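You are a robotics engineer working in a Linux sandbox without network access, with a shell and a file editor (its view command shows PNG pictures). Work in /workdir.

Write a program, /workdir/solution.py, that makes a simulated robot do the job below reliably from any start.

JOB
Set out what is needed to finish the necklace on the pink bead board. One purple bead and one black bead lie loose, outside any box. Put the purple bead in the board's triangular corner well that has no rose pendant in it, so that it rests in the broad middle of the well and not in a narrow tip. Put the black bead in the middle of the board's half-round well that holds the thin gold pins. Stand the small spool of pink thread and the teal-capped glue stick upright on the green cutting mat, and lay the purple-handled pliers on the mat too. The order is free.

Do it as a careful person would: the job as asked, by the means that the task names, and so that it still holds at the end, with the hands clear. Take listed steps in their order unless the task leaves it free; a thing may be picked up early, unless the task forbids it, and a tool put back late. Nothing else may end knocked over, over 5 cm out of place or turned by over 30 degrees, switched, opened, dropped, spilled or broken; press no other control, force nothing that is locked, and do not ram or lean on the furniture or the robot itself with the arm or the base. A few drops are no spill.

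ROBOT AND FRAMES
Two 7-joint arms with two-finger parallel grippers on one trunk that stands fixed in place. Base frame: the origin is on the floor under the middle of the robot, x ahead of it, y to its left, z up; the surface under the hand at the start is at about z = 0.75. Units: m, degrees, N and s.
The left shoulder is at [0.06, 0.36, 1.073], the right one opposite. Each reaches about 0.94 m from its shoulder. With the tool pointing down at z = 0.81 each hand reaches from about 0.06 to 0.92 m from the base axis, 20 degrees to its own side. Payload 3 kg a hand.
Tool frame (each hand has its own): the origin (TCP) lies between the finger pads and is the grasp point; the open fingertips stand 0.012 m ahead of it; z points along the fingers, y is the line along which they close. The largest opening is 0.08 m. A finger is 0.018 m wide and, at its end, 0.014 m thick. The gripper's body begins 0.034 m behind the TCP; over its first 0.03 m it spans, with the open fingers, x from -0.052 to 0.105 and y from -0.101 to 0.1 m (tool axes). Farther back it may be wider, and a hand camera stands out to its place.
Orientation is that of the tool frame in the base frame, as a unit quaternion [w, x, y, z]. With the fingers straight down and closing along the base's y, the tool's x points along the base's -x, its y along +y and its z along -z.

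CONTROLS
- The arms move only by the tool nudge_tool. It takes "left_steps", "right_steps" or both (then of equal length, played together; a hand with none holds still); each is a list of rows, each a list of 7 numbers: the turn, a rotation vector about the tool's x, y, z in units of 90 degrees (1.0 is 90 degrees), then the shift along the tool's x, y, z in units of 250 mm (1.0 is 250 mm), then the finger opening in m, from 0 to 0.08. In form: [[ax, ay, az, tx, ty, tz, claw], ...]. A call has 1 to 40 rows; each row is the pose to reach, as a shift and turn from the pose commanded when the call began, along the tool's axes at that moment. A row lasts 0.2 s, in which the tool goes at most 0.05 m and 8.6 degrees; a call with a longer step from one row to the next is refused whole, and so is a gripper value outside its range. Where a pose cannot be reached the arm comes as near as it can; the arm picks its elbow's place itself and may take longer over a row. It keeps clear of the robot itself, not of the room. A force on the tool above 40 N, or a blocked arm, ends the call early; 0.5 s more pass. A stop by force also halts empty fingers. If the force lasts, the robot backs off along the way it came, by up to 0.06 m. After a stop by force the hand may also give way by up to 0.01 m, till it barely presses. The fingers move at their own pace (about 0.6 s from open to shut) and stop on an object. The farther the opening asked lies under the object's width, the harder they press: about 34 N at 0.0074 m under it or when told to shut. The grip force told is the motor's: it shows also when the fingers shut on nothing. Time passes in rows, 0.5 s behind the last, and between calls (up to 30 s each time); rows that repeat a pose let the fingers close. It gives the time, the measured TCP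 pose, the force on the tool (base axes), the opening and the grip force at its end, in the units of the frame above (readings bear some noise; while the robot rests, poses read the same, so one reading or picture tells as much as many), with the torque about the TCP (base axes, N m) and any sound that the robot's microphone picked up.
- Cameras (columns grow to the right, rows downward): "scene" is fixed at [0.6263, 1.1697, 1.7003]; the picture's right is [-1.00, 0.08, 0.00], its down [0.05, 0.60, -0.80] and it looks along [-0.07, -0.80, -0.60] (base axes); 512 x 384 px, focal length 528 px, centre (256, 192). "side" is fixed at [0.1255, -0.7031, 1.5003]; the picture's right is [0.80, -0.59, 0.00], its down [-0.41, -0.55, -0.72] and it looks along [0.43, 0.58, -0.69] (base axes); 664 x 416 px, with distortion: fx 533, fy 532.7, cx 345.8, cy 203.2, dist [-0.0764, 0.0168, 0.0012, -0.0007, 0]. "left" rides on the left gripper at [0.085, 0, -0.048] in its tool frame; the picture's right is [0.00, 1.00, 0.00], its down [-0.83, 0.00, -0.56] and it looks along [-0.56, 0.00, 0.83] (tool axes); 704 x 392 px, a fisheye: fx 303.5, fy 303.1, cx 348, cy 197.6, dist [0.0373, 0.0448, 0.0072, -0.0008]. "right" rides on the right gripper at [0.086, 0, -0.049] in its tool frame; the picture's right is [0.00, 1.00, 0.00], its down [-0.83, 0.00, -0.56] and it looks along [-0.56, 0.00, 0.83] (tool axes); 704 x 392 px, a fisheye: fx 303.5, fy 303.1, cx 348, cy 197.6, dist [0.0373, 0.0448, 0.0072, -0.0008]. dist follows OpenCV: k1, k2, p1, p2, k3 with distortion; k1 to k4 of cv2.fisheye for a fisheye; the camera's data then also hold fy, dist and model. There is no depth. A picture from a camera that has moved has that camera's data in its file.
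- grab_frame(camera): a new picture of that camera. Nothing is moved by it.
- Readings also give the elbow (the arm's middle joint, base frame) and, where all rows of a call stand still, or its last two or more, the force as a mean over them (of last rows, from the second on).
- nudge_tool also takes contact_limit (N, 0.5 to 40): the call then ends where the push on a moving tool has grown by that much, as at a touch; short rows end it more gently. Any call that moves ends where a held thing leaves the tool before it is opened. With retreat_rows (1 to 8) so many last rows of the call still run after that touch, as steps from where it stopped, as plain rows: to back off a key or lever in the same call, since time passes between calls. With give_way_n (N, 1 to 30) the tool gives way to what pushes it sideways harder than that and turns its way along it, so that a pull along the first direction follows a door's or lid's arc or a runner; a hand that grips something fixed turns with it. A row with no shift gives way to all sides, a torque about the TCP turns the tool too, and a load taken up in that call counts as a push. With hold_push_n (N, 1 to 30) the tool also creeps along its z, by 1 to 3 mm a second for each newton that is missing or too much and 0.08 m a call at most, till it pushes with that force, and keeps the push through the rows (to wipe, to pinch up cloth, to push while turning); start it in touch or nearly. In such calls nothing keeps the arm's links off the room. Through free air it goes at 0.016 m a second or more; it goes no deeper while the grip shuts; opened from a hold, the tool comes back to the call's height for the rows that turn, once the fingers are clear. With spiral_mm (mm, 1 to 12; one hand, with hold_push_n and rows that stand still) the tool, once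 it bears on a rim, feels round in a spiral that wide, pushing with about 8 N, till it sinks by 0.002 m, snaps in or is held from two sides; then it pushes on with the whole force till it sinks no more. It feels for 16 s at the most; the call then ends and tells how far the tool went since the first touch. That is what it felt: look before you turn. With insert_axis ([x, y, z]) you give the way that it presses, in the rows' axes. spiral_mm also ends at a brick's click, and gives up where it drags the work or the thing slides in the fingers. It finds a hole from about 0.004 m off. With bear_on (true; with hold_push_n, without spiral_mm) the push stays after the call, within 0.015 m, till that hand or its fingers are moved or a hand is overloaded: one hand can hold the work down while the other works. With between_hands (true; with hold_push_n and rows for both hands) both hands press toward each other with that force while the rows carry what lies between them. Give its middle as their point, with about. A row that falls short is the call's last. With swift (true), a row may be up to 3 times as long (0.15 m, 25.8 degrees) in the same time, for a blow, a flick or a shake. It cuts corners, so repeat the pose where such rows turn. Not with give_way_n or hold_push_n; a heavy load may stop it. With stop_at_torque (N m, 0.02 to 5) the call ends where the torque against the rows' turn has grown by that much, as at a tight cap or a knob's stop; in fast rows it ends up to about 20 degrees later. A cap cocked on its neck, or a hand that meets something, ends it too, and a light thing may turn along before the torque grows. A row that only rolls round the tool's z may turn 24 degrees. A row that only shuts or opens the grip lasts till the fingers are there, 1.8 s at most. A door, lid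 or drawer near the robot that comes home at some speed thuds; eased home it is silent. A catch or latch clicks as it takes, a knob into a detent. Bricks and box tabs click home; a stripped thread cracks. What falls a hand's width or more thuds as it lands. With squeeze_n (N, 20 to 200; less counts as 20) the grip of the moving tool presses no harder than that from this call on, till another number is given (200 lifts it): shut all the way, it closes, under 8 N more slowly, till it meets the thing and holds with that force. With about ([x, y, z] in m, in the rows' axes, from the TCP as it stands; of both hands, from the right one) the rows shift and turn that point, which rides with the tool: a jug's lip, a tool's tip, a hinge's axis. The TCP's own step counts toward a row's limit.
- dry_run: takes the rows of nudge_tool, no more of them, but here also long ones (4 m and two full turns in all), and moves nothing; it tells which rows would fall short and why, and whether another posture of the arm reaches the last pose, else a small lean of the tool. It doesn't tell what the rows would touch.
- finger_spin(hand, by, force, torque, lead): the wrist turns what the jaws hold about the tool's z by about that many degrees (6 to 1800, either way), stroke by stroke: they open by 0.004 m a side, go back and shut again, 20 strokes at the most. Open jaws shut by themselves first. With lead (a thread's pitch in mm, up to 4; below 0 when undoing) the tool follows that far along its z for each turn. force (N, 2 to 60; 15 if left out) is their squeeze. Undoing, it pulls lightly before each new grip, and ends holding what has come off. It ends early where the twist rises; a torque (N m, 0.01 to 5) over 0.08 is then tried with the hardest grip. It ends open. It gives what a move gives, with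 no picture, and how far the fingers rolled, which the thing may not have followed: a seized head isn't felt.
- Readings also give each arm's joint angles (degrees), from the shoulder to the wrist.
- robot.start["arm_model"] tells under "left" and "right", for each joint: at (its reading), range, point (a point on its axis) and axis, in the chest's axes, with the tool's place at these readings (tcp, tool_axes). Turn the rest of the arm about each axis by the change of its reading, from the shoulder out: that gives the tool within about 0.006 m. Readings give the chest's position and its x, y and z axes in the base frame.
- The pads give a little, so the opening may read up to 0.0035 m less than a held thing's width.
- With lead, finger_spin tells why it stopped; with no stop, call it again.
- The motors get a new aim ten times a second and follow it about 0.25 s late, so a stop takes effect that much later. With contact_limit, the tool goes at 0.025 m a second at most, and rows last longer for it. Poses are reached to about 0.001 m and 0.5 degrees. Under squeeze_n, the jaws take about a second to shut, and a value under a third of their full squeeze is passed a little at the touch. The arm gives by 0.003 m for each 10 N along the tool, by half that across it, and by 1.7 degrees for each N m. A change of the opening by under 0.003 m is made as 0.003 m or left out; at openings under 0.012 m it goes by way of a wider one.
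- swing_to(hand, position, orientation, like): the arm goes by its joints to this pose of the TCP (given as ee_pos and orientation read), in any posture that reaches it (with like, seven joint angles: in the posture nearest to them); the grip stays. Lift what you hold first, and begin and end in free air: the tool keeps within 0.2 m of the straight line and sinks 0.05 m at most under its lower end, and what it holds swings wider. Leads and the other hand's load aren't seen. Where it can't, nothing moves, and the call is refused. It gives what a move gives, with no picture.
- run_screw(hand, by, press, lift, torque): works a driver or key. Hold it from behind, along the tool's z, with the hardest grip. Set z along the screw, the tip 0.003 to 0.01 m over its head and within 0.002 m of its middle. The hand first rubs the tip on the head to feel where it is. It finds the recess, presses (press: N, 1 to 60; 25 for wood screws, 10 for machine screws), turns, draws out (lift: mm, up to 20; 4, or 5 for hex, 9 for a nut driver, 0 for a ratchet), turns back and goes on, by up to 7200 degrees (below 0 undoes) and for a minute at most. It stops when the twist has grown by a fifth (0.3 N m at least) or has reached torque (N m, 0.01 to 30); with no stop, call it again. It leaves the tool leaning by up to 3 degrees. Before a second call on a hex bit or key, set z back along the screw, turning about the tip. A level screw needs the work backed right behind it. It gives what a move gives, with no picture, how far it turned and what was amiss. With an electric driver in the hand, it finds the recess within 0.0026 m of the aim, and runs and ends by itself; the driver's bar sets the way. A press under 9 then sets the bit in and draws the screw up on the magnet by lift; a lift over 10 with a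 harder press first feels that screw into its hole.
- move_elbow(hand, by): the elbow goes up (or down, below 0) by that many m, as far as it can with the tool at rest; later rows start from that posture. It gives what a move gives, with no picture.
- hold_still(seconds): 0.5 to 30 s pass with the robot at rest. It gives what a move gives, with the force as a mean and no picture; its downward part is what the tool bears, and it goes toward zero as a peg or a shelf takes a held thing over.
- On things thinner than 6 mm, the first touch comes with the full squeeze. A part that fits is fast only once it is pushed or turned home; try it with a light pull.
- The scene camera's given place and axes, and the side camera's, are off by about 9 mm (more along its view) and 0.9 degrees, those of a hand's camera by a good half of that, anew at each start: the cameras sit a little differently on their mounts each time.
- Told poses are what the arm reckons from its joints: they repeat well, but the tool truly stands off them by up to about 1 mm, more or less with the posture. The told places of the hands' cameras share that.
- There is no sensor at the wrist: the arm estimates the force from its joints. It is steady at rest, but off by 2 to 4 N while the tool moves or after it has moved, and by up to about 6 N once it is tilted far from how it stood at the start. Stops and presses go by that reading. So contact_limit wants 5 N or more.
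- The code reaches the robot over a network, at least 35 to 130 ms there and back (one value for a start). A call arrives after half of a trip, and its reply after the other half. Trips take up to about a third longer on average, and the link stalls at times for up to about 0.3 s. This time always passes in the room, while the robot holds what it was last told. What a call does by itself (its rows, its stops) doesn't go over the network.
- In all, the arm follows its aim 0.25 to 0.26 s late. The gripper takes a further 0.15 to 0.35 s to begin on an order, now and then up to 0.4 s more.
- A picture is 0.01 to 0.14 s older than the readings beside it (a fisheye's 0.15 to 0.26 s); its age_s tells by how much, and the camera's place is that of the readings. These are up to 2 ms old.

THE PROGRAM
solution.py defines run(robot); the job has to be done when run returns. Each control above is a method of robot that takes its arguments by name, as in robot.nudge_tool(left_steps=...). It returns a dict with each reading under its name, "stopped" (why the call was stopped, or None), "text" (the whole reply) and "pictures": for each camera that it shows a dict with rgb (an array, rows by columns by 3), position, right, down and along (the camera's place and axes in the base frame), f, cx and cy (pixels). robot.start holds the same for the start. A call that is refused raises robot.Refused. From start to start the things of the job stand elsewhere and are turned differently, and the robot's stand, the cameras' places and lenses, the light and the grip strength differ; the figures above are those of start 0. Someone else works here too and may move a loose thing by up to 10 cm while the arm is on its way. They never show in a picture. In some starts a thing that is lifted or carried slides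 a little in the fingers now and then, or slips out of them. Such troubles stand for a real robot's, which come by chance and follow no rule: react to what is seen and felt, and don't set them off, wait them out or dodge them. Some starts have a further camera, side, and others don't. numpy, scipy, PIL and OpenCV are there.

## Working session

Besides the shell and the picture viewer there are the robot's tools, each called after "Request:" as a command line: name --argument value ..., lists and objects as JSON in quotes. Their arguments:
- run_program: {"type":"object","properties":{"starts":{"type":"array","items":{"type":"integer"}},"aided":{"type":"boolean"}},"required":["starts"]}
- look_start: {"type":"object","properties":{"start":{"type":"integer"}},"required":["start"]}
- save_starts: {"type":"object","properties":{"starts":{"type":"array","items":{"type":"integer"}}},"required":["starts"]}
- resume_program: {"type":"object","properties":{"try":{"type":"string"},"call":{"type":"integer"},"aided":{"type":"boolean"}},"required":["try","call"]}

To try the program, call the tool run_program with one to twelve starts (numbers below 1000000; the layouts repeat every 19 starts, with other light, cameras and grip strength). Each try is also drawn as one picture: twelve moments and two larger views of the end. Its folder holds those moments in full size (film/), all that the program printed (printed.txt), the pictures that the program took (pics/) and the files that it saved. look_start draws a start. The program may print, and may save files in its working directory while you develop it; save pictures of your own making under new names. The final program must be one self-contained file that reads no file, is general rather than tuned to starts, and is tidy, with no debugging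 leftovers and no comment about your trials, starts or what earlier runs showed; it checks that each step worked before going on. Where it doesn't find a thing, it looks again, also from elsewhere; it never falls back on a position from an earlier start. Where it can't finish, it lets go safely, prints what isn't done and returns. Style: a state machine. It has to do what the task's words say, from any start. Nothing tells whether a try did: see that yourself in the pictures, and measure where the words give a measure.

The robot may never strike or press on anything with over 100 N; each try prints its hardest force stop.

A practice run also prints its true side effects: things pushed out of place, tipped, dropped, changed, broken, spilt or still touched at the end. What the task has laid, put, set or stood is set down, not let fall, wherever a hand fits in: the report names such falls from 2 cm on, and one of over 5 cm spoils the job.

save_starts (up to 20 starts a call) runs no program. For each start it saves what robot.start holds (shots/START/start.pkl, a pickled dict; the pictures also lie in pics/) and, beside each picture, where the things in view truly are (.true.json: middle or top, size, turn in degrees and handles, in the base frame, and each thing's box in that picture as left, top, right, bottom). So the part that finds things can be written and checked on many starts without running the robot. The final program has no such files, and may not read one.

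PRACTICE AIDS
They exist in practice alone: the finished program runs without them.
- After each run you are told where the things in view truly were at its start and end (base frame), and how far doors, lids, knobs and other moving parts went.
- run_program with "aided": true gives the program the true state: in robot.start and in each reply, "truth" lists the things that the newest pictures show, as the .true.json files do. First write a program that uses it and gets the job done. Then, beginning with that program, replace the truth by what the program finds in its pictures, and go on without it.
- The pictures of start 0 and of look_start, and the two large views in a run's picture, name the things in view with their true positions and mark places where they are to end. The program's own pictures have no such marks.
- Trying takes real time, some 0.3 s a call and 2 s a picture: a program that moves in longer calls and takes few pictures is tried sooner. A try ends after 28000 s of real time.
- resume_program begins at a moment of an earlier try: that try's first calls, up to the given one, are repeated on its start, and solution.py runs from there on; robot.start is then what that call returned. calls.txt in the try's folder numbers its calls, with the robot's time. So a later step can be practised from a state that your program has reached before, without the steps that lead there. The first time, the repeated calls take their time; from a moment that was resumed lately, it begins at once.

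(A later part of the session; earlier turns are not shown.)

Request:
run_program --starts '[0,2,3,4,5,6,7,8]' --aided true

```text
start 0: the program ran to its end; ended at 341 s after 194 calls; force stops 0; side effects: none; picture: runs/007_start0/film.png
truly, at the start (base frame, m): 8 mm purple pearl bead middle [0.353, -0.181, 0.754], turned -4.0 degrees; bead board corner well top [0.644, -0.042, 0.755], turned -90.0 degrees; bead board pin well top [0.713, 0.042, 0.755], turned -90.0 degrees; thread spool middle [0.296, 0.18, 0.771], turned 97.0 degrees; cutting mat middle [0.768, 0.05, 0.751], turned -90.0 degrees; glue stick middle [0.46, 0.25, 0.79], turned -90.0 degrees; pliers middle [0.37, -0.068, 0.758], turned 119.0 degrees; glue stick cap middle [0.46, 0.25, 0.831], turned -90.0 degrees; bead organiser lid middle [0.81, -0.217, 0.777], turned to -0.0 degrees (shut 0.0, open 110.0); 10 mm pink pearl bead middle [0.792, -0.188, 0.759], turned -43.0 degrees; bead organiser box middle [0.81, -0.218, 0.764], turned -89.0 degrees; beading line spool middle [0.721, 0.266, 0.773], turned -90.0 degrees; rose pendant middle [0.63, 0.115, 0.769], turned -90.0 degrees; ruler middle [0.7, -0.48, 0.751], turned 2.0 degrees; 4 mm silver ring lid middle [0.769, 0.223, 0.767], turned to -0.0 degrees (shut 0.0, open 105.0); 4 mm gold ring lid middle [0.769, 0.191, 0.767], turned to -0.0 degrees (shut 0.0, open 105.0)
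truly, at the end (base frame, m): bead board corner well top [0.644, -0.042, 0.755], turned -90.0 degrees; bead board pin well top [0.713, 0.042, 0.755], turned -90.0 degrees; thread spool middle [0.57, 0.08, 0.774], turned 98.0 degrees; cutting mat middle [0.768, 0.05, 0.751], turned -90.0 degrees; glue stick middle [0.581, 0.229, 0.793], turned -90.0 degrees; pliers middle [0.619, -0.145, 0.761], turned 121.0 degrees; teaspoon middle [0.64, -0.55, 0.757], turned -5.0 degrees; microfibre cloth middle [0.658, 0.583, 0.753], its own corners [[0.553, 0.681, 0.754], [0.558, 0.484, 0.753], [0.756, 0.488, 0.753], [0.752, 0.685, 0.754]], 100% lying open; kitchen scale tare button middle [0.609, -0.796, 0.769], slid to -0.0 (shut 0.0, open 0.002); gift box middle [0.64, 0.75, 0.764], turned -84.0 degrees; glue stick cap middle [0.581, 0.229, 0.834], turned -90.0 degrees; ruler middle [0.7, -0.48, 0.751], turned 2.0 degrees
truly, parts that move: bead organiser lid turns from 0 (shut) to 110 (open) degrees: -0 at the start, -0 to -0 on the way, -0 at the end; 4 mm silver ring lid turns from 0 (shut) to 105 (open) degrees: -0 at the start, -0 to -0 on the way, -0 at the end; 4 mm gold ring lid turns from 0 (shut) to 105 (open) degrees: -0 at the start, -0 to -0 on the way, -0 at the end; 5 mm gold ring lid turns from 0 (shut) to 105 (open) degrees: -0 at the start, -0 to -0 on the way, -0 at the end; kitchen scale tare button slides from 0 (shut) to 2 (open) mm: -0 at the start, -0 to -0 on the way, -0 at the end; 6 mm gold ring lid turns from 0 (shut) to 105 (open) degrees: -0 at the start, -0 to -0 on the way, -0 at the end; 7 mm gold ring lid turns from 0 (shut) to 105 (open) degrees: -0 at the start, -0 to -0 on the way, -0 at the end; 5 mm silver ring lid turns from 0 (shut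) to 105 (open) degrees: -0 at the start, -0 to -0 on the way, -0 at the end
tries [1, 1, 1, 1, 2] calls 194 pictures 66 clock 341.4

start 2: the program ran to its end; ended at 289 s after 171 calls; force stops 0; side effects: none; picture: runs/007_start2/film.png
truly, at the start (base frame, m): 8 mm purple pearl bead middle [0.374, -0.001, 0.754], turned -60.0 degrees; bead board corner well top [0.644, -0.042, 0.755], turned -90.0 degrees; 8 mm black pearl bead middle [0.449, -0.071, 0.754], turned -33.0 degrees; bead board pin well top [0.713, 0.042, 0.755], turned -90.0 degrees; thread spool middle [0.418, -0.006, 0.771], turned -89.0 degrees; cutting mat middle [0.768, 0.05, 0.751], turned -90.0 degrees; glue stick middle [0.46, 0.25, 0.79], turned -90.0 degrees; pliers middle [0.39, -0.309, 0.758], turned -76.0 degrees; glue stick cap middle [0.46, 0.25, 0.831], turned -90.0 degrees; rose pendant middle [0.63, 0.115, 0.769], turned -90.0 degrees; beading line spool middle [0.721, 0.266, 0.773], turned -90.0 degrees; 4 mm silver ring lid middle [0.769, 0.223, 0.767], turned to -0.0 degrees (shut 0.0, open 105.0); 4 mm gold ring lid middle [0.769, 0.191, 0.767], turned to -0.0 degrees (shut 0.0, open 105.0); 5 mm silver ring lid middle [0.79, 0.224, 0.767], turned to -0.0 degrees (shut 0.0, open 105.0); 5 mm gold ring lid middle [0.79, 0.19, 0.767], turned to -0.0 degrees (shut 0.0, open 105.0); bead organiser lid middle [0.81, -0.217, 0.777], turned to -0.0 degrees (shut 0.0, open 110.0)
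truly, at the end (base frame, m): bead board corner well top [0.644, -0.042, 0.755], turned -90.0 degrees; bead board pin well top [0.713, 0.042, 0.755], turned -90.0 degrees; thread spool middle [0.57, 0.081, 0.774], turned -90.0 degrees; cutting mat middle [0.768, 0.05, 0.751], turned -90.0 degrees; glue stick middle [0.583, 0.229, 0.793], turned -90.0 degrees; pliers middle [0.651, -0.179, 0.761], turned 29.0 degrees; teaspoon middle [0.64, -0.55, 0.757], turned -5.0 degrees; microfibre cloth middle [0.658, 0.583, 0.753], its own corners [[0.553, 0.681, 0.754], [0.558, 0.484, 0.753], [0.756, 0.488, 0.753], [0.752, 0.685, 0.754]], 100% lying open; kitchen scale tare button middle [0.609, -0.796, 0.769], slid to -0.0 (shut 0.0, open 0.002); gift box middle [0.64, 0.75, 0.764], turned -84.0 degrees; glue stick cap middle [0.583, 0.229, 0.834], turned -90.0 degrees; ruler middle [0.7, -0.48, 0.751], turned 2.0 degrees
truly, parts that move: 4 mm silver ring lid turns from 0 (shut) to 105 (open) degrees: -0 at the start, -0 to -0 on the way, -0 at the end; 4 mm gold ring lid turns from 0 (shut) to 105 (open) degrees: -0 at the start, -0 to -0 on the way, -0 at the end; 5 mm silver ring lid turns from 0 (shut) to 105 (open) degrees: -0 at the start, -0 to -0 on the way, -0 at the end; 5 mm gold ring lid turns from 0 (shut) to 105 (open) degrees: -0 at the start, -0 to -0 on the way, -0 at the end; bead organiser lid turns from 0 (shut) to 110 (open) degrees: -0 at the start, -0 to -0 on the way, -0 at the end; kitchen scale tare button slides from 0 (shut) to 2 (open) mm: -0 at the start, -0 to -0 on the way, -0 at the end; 6 mm gold ring lid turns from 0 (shut) to 105 (open) degrees: -0 at the start, -0 to -0 on the way, -0 at the end; 6 mm silver ring lid turns from 0 (shut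) to 105 (open) degrees: -0 at the start, -0 to -0 on the way, -0 at the end
tries [1, 1, 1, 1, 1] calls 171 pictures 59 clock 289.0

start 3: the program ran to its end; ended at 308 s after 183 calls; force stops 0; side effects: glue stick tipped; picture: runs/007_start3/film.png
truly, at the start (base frame, m): 8 mm purple pearl bead middle [0.525, -0.151, 0.754], turned -108.0 degrees; bead board corner well top [0.694, -0.042, 0.755], turned -90.0 degrees; bead board pin well top [0.763, 0.043, 0.755], turned -90.0 degrees; thread spool middle [0.567, 0.057, 0.771], turned 4.0 degrees; cutting mat middle [0.818, 0.05, 0.751], turned -90.0 degrees; glue stick middle [0.51, 0.25, 0.79], turned -90.0 degrees; pliers middle [0.713, -0.355, 0.758], turned 80.0 degrees; glue stick cap middle [0.51, 0.25, 0.831], turned -90.0 degrees; rose pendant middle [0.68, 0.116, 0.769], turned -90.0 degrees; ruler middle [0.75, -0.48, 0.751], turned 2.0 degrees; teaspoon middle [0.69, -0.55, 0.757], turned -5.0 degrees; beading line spool middle [0.771, 0.266, 0.773], turned -90.0 degrees; 4 mm gold ring lid middle [0.819, 0.191, 0.767], turned to -0.0 degrees (shut 0.0, open 105.0); bead design board middle [0.816, 0.043, 0.759], turned -90.0 degrees; 4 mm silver ring lid middle [0.819, 0.223, 0.767], turned to -0.0 degrees (shut 0.0, open 105.0); bead organiser lid middle [0.86, -0.217, 0.777], turned to -0.0 degrees (shut 0.0, open 110.0)
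truly, at the end (base frame, m): 8 mm purple pearl bead middle [0.695, -0.044, 0.759], turned -93.0 degrees; bead board corner well top [0.694, -0.042, 0.755], turned -90.0 degrees; bead board pin well top [0.763, 0.043, 0.755], turned -90.0 degrees; thread spool middle [0.62, 0.079, 0.774], turned 1.0 degrees; cutting mat middle [0.818, 0.05, 0.751], turned -90.0 degrees; glue stick middle [0.635, 0.303, 0.766], turned 85.0 degrees; pliers middle [0.715, -0.159, 0.761], turned 15.0 degrees; microfibre cloth middle [0.708, 0.583, 0.753], its own corners [[0.603, 0.681, 0.754], [0.607, 0.484, 0.753], [0.806, 0.488, 0.753], [0.801, 0.685, 0.754]], 100% lying open; teaspoon middle [0.69, -0.55, 0.757], turned -5.0 degrees
truly, parts that move: 4 mm gold ring lid turns from 0 (shut) to 105 (open) degrees: -0 at the start, -0 to -0 on the way, -0 at the end; 4 mm silver ring lid turns from 0 (shut) to 105 (open) degrees: -0 at the start, -0 to -0 on the way, -0 at the end; bead organiser lid turns from 0 (shut) to 110 (open) degrees: -0 at the start, -0 to -0 on the way, -0 at the end; 5 mm gold ring lid turns from 0 (shut) to 105 (open) degrees: -0 at the start, -0 to -0 on the way, -0 at the end; 6 mm gold ring lid turns from 0 (shut) to 105 (open) degrees: -0 at the start, -0 to -0 on the way, -0 at the end; 5 mm silver ring lid turns from 0 (shut) to 105 (open) degrees: -0 at the start, -0 to -0 on the way, -0 at the end; 6 mm silver ring lid turns from 0 (shut) to 105 (open) degrees: -0 at the start, -0 to -0 on the way, -0 at the end; 7 mm gold ring lid turns from 0 (shut) to 105 (open) degrees: -0 at the start, -0 to -0 on the way, -0 at the end
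tries [4, 1, 1, 1, 1] calls 183 pictures 65 clock 308.3

start 4: the program ran to its end; ended at 308 s after 178 calls; force stops 0; side effects: glue stick tipped; picture: runs/007_start4/film.png
truly, at the start (base frame, m): 8 mm purple pearl bead middle [0.444, -0.183, 0.754], turned -89.0 degrees; bead board corner well top [0.744, 0.008, 0.755], turned -90.0 degrees; 8 mm black pearl bead middle [0.49, -0.035, 0.754], turned 99.0 degrees; bead board pin well top [0.813, 0.093, 0.755], turned -90.0 degrees; thread spool middle [0.624, 0.081, 0.771], turned 102.0 degrees; cutting mat middle [0.868, 0.1, 0.751], turned -90.0 degrees; glue stick middle [0.56, 0.3, 0.79], turned -90.0 degrees; pliers middle [0.664, -0.288, 0.758], turned -157.0 degrees; glue stick cap middle [0.56, 0.3, 0.831], turned -90.0 degrees; rose pendant middle [0.73, 0.166, 0.769], turned -90.0 degrees; ruler middle [0.8, -0.43, 0.751], turned 2.0 degrees; teaspoon middle [0.74, -0.5, 0.757], turned -5.0 degrees; beading line spool middle [0.821, 0.316, 0.773], turned -90.0 degrees
truly, at the end (base frame, m): 8 mm purple pearl bead middle [0.744, 0.007, 0.759], turned -89.0 degrees; bead board corner well top [0.744, 0.008, 0.755], turned -90.0 degrees; 8 mm black pearl bead middle [0.814, 0.09, 0.759], turned 115.0 degrees; bead board pin well top [0.813, 0.093, 0.755], turned -90.0 degrees; thread spool middle [0.669, 0.079, 0.774], turned 102.0 degrees; cutting mat middle [0.868, 0.1, 0.751], turned -90.0 degrees; glue stick middle [0.682, 0.327, 0.765], turned -84.0 degrees; pliers middle [0.732, -0.112, 0.761], turned 135.0 degrees
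truly, parts that move: bead organiser lid turns from 0 (shut) to 110 (open) degrees: -0 at the start, -0 to -0 on the way, -0 at the end; 4 mm gold ring lid turns from 0 (shut) to 105 (open) degrees: -0 at the start, -0 to -0 on the way, -0 at the end; kitchen scale tare button slides from 0 (shut) to 2 (open) mm: -0 at the start, -0 to -0 on the way, -0 at the end; 5 mm gold ring lid turns from 0 (shut) to 105 (open) degrees: -0 at the start, -0 to -0 on the way, -0 at the end; 4 mm silver ring lid turns from 0 (shut) to 105 (open) degrees: -0 at the start, -0 to -0 on the way, -0 at the end; 5 mm silver ring lid turns from 0 (shut) to 105 (open) degrees: -0 at the start, -0 to -0 on the way, -0 at the end; 6 mm silver ring lid turns from 0 (shut) to 105 (open) degrees: -0 at the start, -0 to -0 on the way, -0 at the end; 6 mm gold ring lid turns from 0 (shut) to 105 (open) degrees: -0 at the start, -0 to -0 on the way, -0 at the end
tries [9, 1, 1, 1, 1] calls 178 pictures 63 clock 308.3
Not done: the glue stick is not in its place.

start 5: the program ran to its end; ended at 309 s after 180 calls; force stops 0; side effects: none; picture: runs/007_start5/film.png
truly, at the start (base frame, m): 8 mm purple pearl bead middle [0.336, -0.068, 0.754], turned -112.0 degrees; bead board corner well top [0.644, 0.008, 0.755], turned -90.0 degrees; bead board pin well top [0.713, 0.092, 0.755], turned -90.0 degrees; thread spool middle [0.364, 0.156, 0.771], turned 66.0 degrees; cutting mat middle [0.768, 0.1, 0.751], turned -90.0 degrees; glue stick middle [0.46, 0.3, 0.79], turned -90.0 degrees; pliers middle [0.34, -0.262, 0.758], turned 30.0 degrees; glue stick cap middle [0.46, 0.3, 0.831], turned -90.0 degrees; beading line spool middle [0.721, 0.316, 0.773],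 turned -90.0 degrees; rose pendant middle [0.63, 0.165, 0.769], turned -90.0 degrees; 4 mm silver ring lid middle [0.769, 0.273, 0.767], turned to -0.0 degrees (shut 0.0, open 105.0); 4 mm gold ring lid middle [0.769, 0.241, 0.767], turned to -0.0 degrees (shut 0.0, open 105.0); 5 mm silver ring lid middle [0.79, 0.274, 0.767], turned to -0.0 degrees (shut 0.0, open 105.0); 5 mm gold ring lid middle [0.79, 0.24, 0.767], turned to -0.0 degrees (shut 0.0, open 105.0); 6 mm silver ring lid middle [0.809, 0.274, 0.767], turned to -0.0 degrees (shut 0.0, open 105.0); 6 mm gold ring lid middle [0.81, 0.24, 0.767], turned to -0.0 degrees (shut 0.0, open 105.0)
truly, at the end (base frame, m): 8 mm purple pearl bead middle [0.646, 0.01, 0.759], turned -37.0 degrees; bead board corner well top [0.644, 0.008, 0.755], turned -90.0 degrees; 8 mm black pearl bead middle [0.724, 0.09, 0.759], turned -53.0 degrees; bead board pin well top [0.713, 0.092, 0.755], turned -90.0 degrees; thread spool middle [0.571, 0.18, 0.774], turned 66.0 degrees; cutting mat middle [0.768, 0.1, 0.751], turned -90.0 degrees; glue stick middle [0.58, 0.329, 0.793], turned -90.0 degrees; pliers middle [0.655, -0.108, 0.761], turned 16.0 degrees; glue stick cap middle [0.58, 0.329, 0.834], turned -90.0 degrees; kitchen scale tare button middle [0.609, -0.746, 0.769], slid to -0.0 (shut 0.0, open 0.002); teaspoon middle [0.64, -0.5, 0.757], turned -5.0 degrees; microfibre cloth middle [0.658, 0.633, 0.753], its own corners [[0.553, 0.731, 0.754], [0.558, 0.534, 0.753], [0.756, 0.538, 0.753], [0.752, 0.735, 0.754]], 100% lying open; ruler middle [0.7, -0.43, 0.751], turned 2.0 degrees; kitchen scale middle [0.7, -0.7, 0.759], turned -96.0 degrees; gift box middle [0.64, 0.8, 0.764], turned -84.0 degrees
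truly, parts that move: 4 mm silver ring lid turns from 0 (shut) to 105 (open) degrees: -0 at the start, -0 to -0 on the way, -0 at the end; 4 mm gold ring lid turns from 0 (shut) to 105 (open) degrees: -0 at the start, -0 to -0 on the way, -0 at the end; 5 mm silver ring lid turns from 0 (shut) to 105 (open) degrees: -0 at the start, -0 to -0 on the way, -0 at the end; 5 mm gold ring lid turns from 0 (shut) to 105 (open) degrees: -0 at the start, -0 to -0 on the way, -0 at the end; 6 mm silver ring lid turns from 0 (shut) to 105 (open) degrees: -0 at the start, -0 to -0 on the way, -0 at the end; 6 mm gold ring lid turns from 0 (shut) to 105 (open) degrees: -0 at the start, -0 to -0 on the way, -0 at the end; bead organiser lid turns from 0 (shut) to 110 (open) degrees: -0 at the start, -0 to -0 on the way, -0 at the end; kitchen scale tare button slides from 0 (shut) to 2 (open) mm: -0 at the start, -0 to -0 on the way, -0 at the end
tries [1, 1, 1, 1, 3] calls 180 pictures 63 clock 308.8

start 6: the program ran to its end; ended at 292 s after 171 calls; force stops 0; side effects: none; picture: runs/007_start6/film.png
truly, at the start (base frame, m): 8 mm purple pearl bead middle [0.58, -0.052, 0.754], turned 45.0 degrees; bead board corner well top [0.694, -0.092, 0.755], turned -90.0 degrees; 8 mm black pearl bead middle [0.492, -0.053, 0.754], turned 51.0 degrees; bead board pin well top [0.763, -0.008, 0.755], turned -90.0 degrees; thread spool middle [0.413, 0.075, 0.771], turned 76.0 degrees; cutting mat middle [0.818, 0.0, 0.751], turned -90.0 degrees; glue stick middle [0.51, 0.2, 0.79], turned -90.0 degrees; pliers middle [0.37, -0.193, 0.758], turned 53.0 degrees; glue stick cap middle [0.51, 0.2, 0.831], turned -90.0 degrees; bead organiser lid middle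 [0.86, -0.267, 0.777], turned to -0.0 degrees (shut 0.0, open 110.0); beading line spool middle [0.771, 0.216, 0.773], turned -90.0 degrees; bead organiser box middle [0.86, -0.268, 0.764], turned -89.0 degrees; rose pendant middle [0.68, 0.065, 0.769], turned -90.0 degrees; 4 mm silver ring lid middle [0.819, 0.173, 0.767], turned to -0.0 degrees (shut 0.0, open 105.0); 4 mm gold ring lid middle [0.819, 0.141, 0.767], turned to -0.0 degrees (shut 0.0, open 105.0); 5 mm silver ring lid middle [0.84, 0.174, 0.767], turned to -0.0 degrees (shut 0.0, open 105.0)
truly, at the end (base frame, m): bead board corner well top [0.694, -0.092, 0.755], turned -90.0 degrees; bead board pin well top [0.763, -0.008, 0.755], turned -90.0 degrees; thread spool middle [0.618, 0.059, 0.774], turned 46.0 degrees; cutting mat middle [0.818, 0.0, 0.751], turned -90.0 degrees; glue stick middle [0.629, 0.21, 0.793], turned -90.0 degrees; pliers middle [0.704, -0.229, 0.761], turned 30.0 degrees; microfibre cloth middle [0.708, 0.533, 0.753], its own corners [[0.603, 0.631, 0.754], [0.608, 0.434, 0.753], [0.806, 0.438, 0.753], [0.802, 0.635, 0.754]], 100% lying open; teaspoon middle [0.69, -0.6, 0.757], turned -5.0 degrees; gift box middle [0.69, 0.7, 0.764], turned -84.0 degrees
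truly, parts that move: bead organiser lid turns from 0 (shut) to 110 (open) degrees: -0 at the start, -0 to -0 on the way, -0 at the end; 4 mm silver ring lid turns from 0 (shut) to 105 (open) degrees: -0 at the start, -0 to -0 on the way, -0 at the end; 4 mm gold ring lid turns from 0 (shut) to 105 (open) degrees: -0 at the start, -0 to -0 on the way, -0 at the end; 5 mm silver ring lid turns from 0 (shut) to 105 (open) degrees: -0 at the start, -0 to -0 on the way, -0 at the end; 5 mm gold ring lid turns from 0 (shut) to 105 (open) degrees: -0 at the start, -0 to -0 on the way, -0 at the end; 6 mm gold ring lid turns from 0 (shut) to 105 (open) degrees: -0 at the start, -0 to -0 on the way, -0 at the end; 6 mm silver ring lid turns from 0 (shut) to 105 (open) degrees: -0 at the start, -0 to -0 on the way, -0 at the end
tries [1, 1, 1, 1, 1] calls 171 pictures 59 clock 292.3

start 7: the program ran to its end; ended at 318 s after 184 calls; force stops 0; side effects: none; picture: runs/007_start7/film.png
truly, at the start (base frame, m): 8 mm purple pearl bead middle [0.483, 0.148, 0.754], turned 73.0 degrees; bead board corner well top [0.644, -0.042, 0.755], turned -90.0 degrees; 8 mm black pearl bead middle [0.55, -0.357, 0.754], turned 124.0 degrees; bead board pin well top [0.713, 0.043, 0.755], turned -90.0 degrees; thread spool middle [0.366, 0.019, 0.771], turned 59.0 degrees; cutting mat middle [0.768, 0.05, 0.751], turned -90.0 degrees; glue stick middle [0.46, 0.25, 0.79], turned -90.0 degrees; pliers middle [0.327, -0.142, 0.758], turned -84.0 degrees; glue stick cap middle [0.46, 0.25, 0.831], turned -90.0 degrees; rose pendant middle [0.63, 0.116, 0.769], turned -90.0 degrees; beading line spool middle [0.721, 0.266, 0.773], turned -90.0 degrees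; 4 mm silver ring lid middle [0.769, 0.223, 0.767], turned to -0.0 degrees (shut 0.0, open 105.0); 4 mm gold ring lid middle [0.769, 0.191, 0.767], turned to -0.0 degrees (shut 0.0, open 105.0); 5 mm silver ring lid middle [0.789, 0.224, 0.767], turned to -0.0 degrees (shut 0.0, open 105.0); 5 mm gold ring lid middle [0.79, 0.19, 0.767], turned to -0.0 degrees (shut 0.0, open 105.0); bead organiser lid middle [0.81, -0.217, 0.777], turned to -0.0 degrees (shut 0.0, open 110.0)
truly, at the end (base frame, m): bead board corner well top [0.644, -0.042, 0.755], turned -90.0 degrees; bead board pin well top [0.713, 0.043, 0.755], turned -90.0 degrees; thread spool middle [0.58, 0.191, 0.774], turned 66.0 degrees; cutting mat middle [0.768, 0.05, 0.751], turned -90.0 degrees; glue stick middle [0.622, 0.32, 0.793], turned -90.0 degrees; pliers middle [0.631, -0.16, 0.761], turned 135.0 degrees; glue stick cap middle [0.622, 0.32, 0.834], turned -90.0 degrees; microfibre cloth middle [0.658, 0.583, 0.753], its own corners [[0.553, 0.681, 0.754], [0.557, 0.484, 0.753], [0.756, 0.488, 0.753], [0.751, 0.685, 0.754]], 100% lying open; teaspoon middle [0.64, -0.55, 0.757], turned -5.0 degrees; kitchen scale tare button middle [0.609, -0.796, 0.769], slid to -0.0 (shut 0.0, open 0.002); gift box middle [0.64, 0.75, 0.764], turned -84.0 degrees; ruler middle [0.7, -0.48, 0.751], turned 2.0 degrees
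truly, parts that move: 4 mm silver ring lid turns from 0 (shut) to 105 (open) degrees: -0 at the start, -0 to -0 on the way, -0 at the end; 4 mm gold ring lid turns from 0 (shut) to 105 (open) degrees: -0 at the start, -0 to -0 on the way, -0 at the end; 5 mm silver ring lid turns from 0 (shut) to 105 (open) degrees: -0 at the start, -0 to -0 on the way, -0 at the end; 5 mm gold ring lid turns from 0 (shut) to 105 (open) degrees: -0 at the start, -0 to -0 on the way, -0 at the end; bead organiser lid turns from 0 (shut) to 110 (open) degrees: -0 at the start, -0 to -0 on the way, -0 at the end; kitchen scale tare button slides from 0 (shut) to 2 (open) mm: -0 at the start, -0 to -0 on the way, -0 at the end; 6 mm gold ring lid turns from 0 (shut) to 105 (open) degrees: -0 at the start, -0 to -0 on the way, -0 at the end; 6 mm silver ring lid turns from 0 (shut) to 105 (open) degrees: -0 at the start, -0 to -0 on the way, -0 at the end
tries [1, 1, 2, 1, 1] calls 184 pictures 64 clock 317.8

start 8: the program ran to its end; ended at 661 s after 417 calls; force stops 0; side effects: none; picture: runs/007_start8/film.png
truly, at the start (base frame, m): 8 mm purple pearl bead middle [0.52, -0.138, 0.754], turned -116.0 degrees; bead board corner well top [0.694, 0.008, 0.755], turned -90.0 degrees; 8 mm black pearl bead middle [0.675, -0.245, 0.754], turned 77.0 degrees; bead board pin well top [0.763, 0.092, 0.755], turned -90.0 degrees; thread spool middle [0.569, 0.15, 0.771], turned 163.0 degrees; cutting mat middle [0.818, 0.1, 0.751], turned -90.0 degrees; glue stick middle [0.51, 0.3, 0.79], turned -90.0 degrees; pliers middle [0.381, -0.1, 0.758], turned 81.0 degrees; glue stick cap middle [0.51, 0.3, 0.831], turned -90.0 degrees; beading line spool middle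 [0.771, 0.316, 0.773], turned -90.0 degrees; rose pendant middle [0.68, 0.165, 0.769], turned -90.0 degrees; 4 mm silver ring lid middle [0.819, 0.273, 0.767], turned to -0.0 degrees (shut 0.0, open 105.0); 4 mm gold ring lid middle [0.819, 0.241, 0.767], turned to -0.0 degrees (shut 0.0, open 105.0); 5 mm silver ring lid middle [0.84, 0.274, 0.767], turned to -0.0 degrees (shut 0.0, open 105.0); 5 mm gold ring lid middle [0.84, 0.24, 0.767], turned to -0.0 degrees (shut 0.0, open 105.0); 6 mm silver ring lid middle [0.859, 0.274, 0.767], turned to -0.0 degrees (shut 0.0, open 105.0)
truly, at the end (base frame, m): bead board corner well top [0.694, 0.008, 0.755], turned -90.0 degrees; bead board pin well top [0.763, 0.092, 0.755], turned -90.0 degrees; thread spool middle [0.632, 0.239, 0.774], turned 163.0 degrees; cutting mat middle [0.818, 0.1, 0.751], turned -90.0 degrees; glue stick middle [0.631, 0.37, 0.793], turned -90.0 degrees; pliers middle [0.414, -0.07, 0.758], turned 133.0 degrees; glue stick cap middle [0.631, 0.37, 0.834], turned -90.0 degrees; kitchen scale tare button middle [0.659, -0.746, 0.769], slid to -0.0 (shut 0.0, open 0.002); teaspoon middle [0.69, -0.5, 0.757], turned -5.0 degrees; microfibre cloth middle [0.708, 0.633, 0.753], its own corners [[0.603, 0.731, 0.754], [0.608, 0.534, 0.753], [0.806, 0.538, 0.753], [0.802, 0.735, 0.754]], 100% lying open
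truly, parts that move: 4 mm silver ring lid turns from 0 (shut) to 105 (open) degrees: -0 at the start, -0 to -0 on the way, -0 at the end; 4 mm gold ring lid turns from 0 (shut) to 105 (open) degrees: -0 at the start, -0 to -0 on the way, -0 at the end; 5 mm silver ring lid turns from 0 (shut) to 105 (open) degrees: -0 at the start, -0 to -0 on the way, -0 at the end; 5 mm gold ring lid turns from 0 (shut) to 105 (open) degrees: -0 at the start, -0 to -0 on the way, -0 at the end; 6 mm silver ring lid turns from 0 (shut) to 105 (open) degrees: -0 at the start, -0 to -0 on the way, -0 at the end; bead organiser lid turns from 0 (shut) to 110 (open) degrees: -0 at the start, -0 to -0 on the way, -0 at the end; kitchen scale tare button slides from 0 (shut) to 2 (open) mm: -0 at the start, -0 to -0 on the way, -0 at the end; 6 mm gold ring lid turns from 0 (shut) to 105 (open) degrees: -0 at the start, -0 to -0 on the way, -0 at the end
tries [1, 9, 1, 1, 1] calls 417 pictures 168 clock 660.8
Not done: the pliers is not in its place.
```

```bash
cd /workdir; ls; python dev/brief.py 007 | head -200
```

```text
dev
pics
runs
shots
solution.py
src
start0
view
== 007_start0 tries [1, 1, 1, 1, 2] calls 194 pictures 66 clock 341.4
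   L371 REVIEW black bead spot pliers 2 views: (0, [0.6312, -0.1823, 0.753], 120.0, 0.92) err [0.2, -3.7]
== 007_start2 tries [1, 1, 1, 1, 1] calls 171 pictures 59 clock 289.0
   L100 FIND pliers spot pliers 2 views: (0, [0.3899, -0.2772, 0.75], -75.1, 0.96) err [1.5, -3.8]
== 007_start3 tries [4, 1, 1, 1, 1] calls 183 pictures 65 clock 308.3
   L69 CARRY glue stick slide [-1.0, -4.4, 64.8] 5 -> [19.1, -2.6, 60.5] 22
   L79 SET_DOWN glue stick slide [20.9, -2.6, 59.7] 24 -> [3.4, 33.6, 88.7] 90
   L87 CHECK glue stick spot glue stick 2 views: (1, [0.6434, 0.2987, 0.753], -3.2, 0.88) err [8.4, -4.3]
   L96 FIND glue stick spot glue stick 2 views: (1, [0.6429, 0.3009, 0.753], -5.3, 0.91) err [7.9, -2.1]
   L99 PLAN glue stick -> CHOOSE cpu 0.2
   L318 FIND glue stick spot glue stick 2 views: (0, [0.6509, 0.2211, 0.753], 0.0, 0.81) err [15.9, -81.9]
   L323 FIND glue stick spot glue stick 2 views: (0, [0.6524, 0.2189, 0.753], 0.0, 0.83) err [17.4, -84.1]
   L324 FIND glue stick -> CHOOSE cpu 0.9
   L352 REVIEW glue stick spot glue stick 2 views: (0, [0.6531, 0.2186, 0.753], 0.0, 0.82) err [18.1, -84.4]
== 007_start4 tries [9, 1, 1, 1, 1] calls 178 pictures 63 clock 308.3 | Not done: the glue stick is not in its place.
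   L69 CARRY glue stick slide [-0.2, -0.6, 60.6] 0 -> [24.1, -2.5, 61.2] 25
   L79 SET_DOWN glue stick slide [25.5, -2.8, 59.8] 27 -> [-1.5, -1.8, 89.8] 90
   L87 CHECK glue stick spot glue stick 2 views: (1, [0.6912, 0.3284, 0.753], 3.3, 0.82) err [9.2, 1.4]
   L96 FIND glue stick spot glue stick 2 views: (1, [0.6908, 0.3297, 0.753], 2.2, 0.86) err [8.8, 2.7]
   L99 PLAN glue stick -> CHOOSE cpu 0.2
   L131 CARRY pliers slide [-2.5, 7.5, 7.2] 1 -> [-5.0, 7.2, 8.2] 4
   L318 FIND glue stick spot glue stick 2 views: (1, [0.6909, 0.3296, 0.753], 2.8, 0.87) err [8.9, 2.6]
   L321 PLAN glue stick -> CHOOSE cpu 0.2
   L329 FIND glue stick spot glue stick 2 views: (1, [0.6907, 0.3273, 0.753], 8.8, 0.86) err [8.7, 0.3]
   L332 PLAN glue stick -> CHOOSE cpu 0.2
== 007_start5 tries [1, 1, 1, 1, 3] calls 180 pictures 63 clock 308.8
   L307 FIND black bead -> CHOOSE cpu 0.6
   L347 FIND black bead -> CHOOSE cpu 0.7
== 007_start6 tries [1, 1, 1, 1, 1] calls 171 pictures 59 clock 292.3
== 007_start7 tries [1, 1, 2, 1, 1] calls 184 pictures 64 clock 317.8
   L158 APPROACH spool of thread truth thread spool [0.328, -0.042, 0.772] yaw 53.0 tilt 0
   L160 APPROACH spool of thread truth thread spool [0.325, -0.048, 0.771] yaw 53.0 tilt 0
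   L162 APPROACH spool of thread -> CHOOSE cpu 0.1
== 007_start8 tries [1, 9, 1, 1, 1] calls 417 pictures 168 clock 660.8 | Not done: the pliers is not in its place.
   L106 APPROACH pliers truth pliers [0.414, -0.07, 0.758] yaw 133.0 tilt 1
   L109 APPROACH pliers -> CHOOSE cpu 0.3
   L118 FIND pliers spot pliers 2 views: None
   L152 FIND pliers spot pliers 16 views: (0, [0.4015, -0.1215, 0.75], 107.5, 0.55) err [-31.2, -21.1]
   L158 FIND pliers spot pliers 2 views: (0, [0.4008, -0.1203, 0.75], 106.8, 0.55) err [-31.9, -19.9]
   L170 GRASP pliers -> CHOOSE cpu 0.0
   L179 FIND pliers spot pliers 2 views: None
   L213 FIND pliers spot pliers 16 views: None
   L240 FIND pliers spot pliers 12 views: None
   L241 FIND pliers -> CHOOSE cpu 6.3
   L433 FIND pliers spot pliers 16 views: None
   L474 APPROACH pliers -> CHOOSE cpu 0.3
   L495 GRASP pliers -> CHOOSE cpu 0.0
   L516 GRASP pliers -> CHOOSE cpu 0.0
   L537 GRASP pliers -> CHOOSE cpu 0.0
   L558 GRASP pliers -> CHOOSE cpu 0.0
   L579 GRASP pliers -> CHOOSE cpu 0.0
   L603 REVIEW pliers spot glue stick 2 views: None
```

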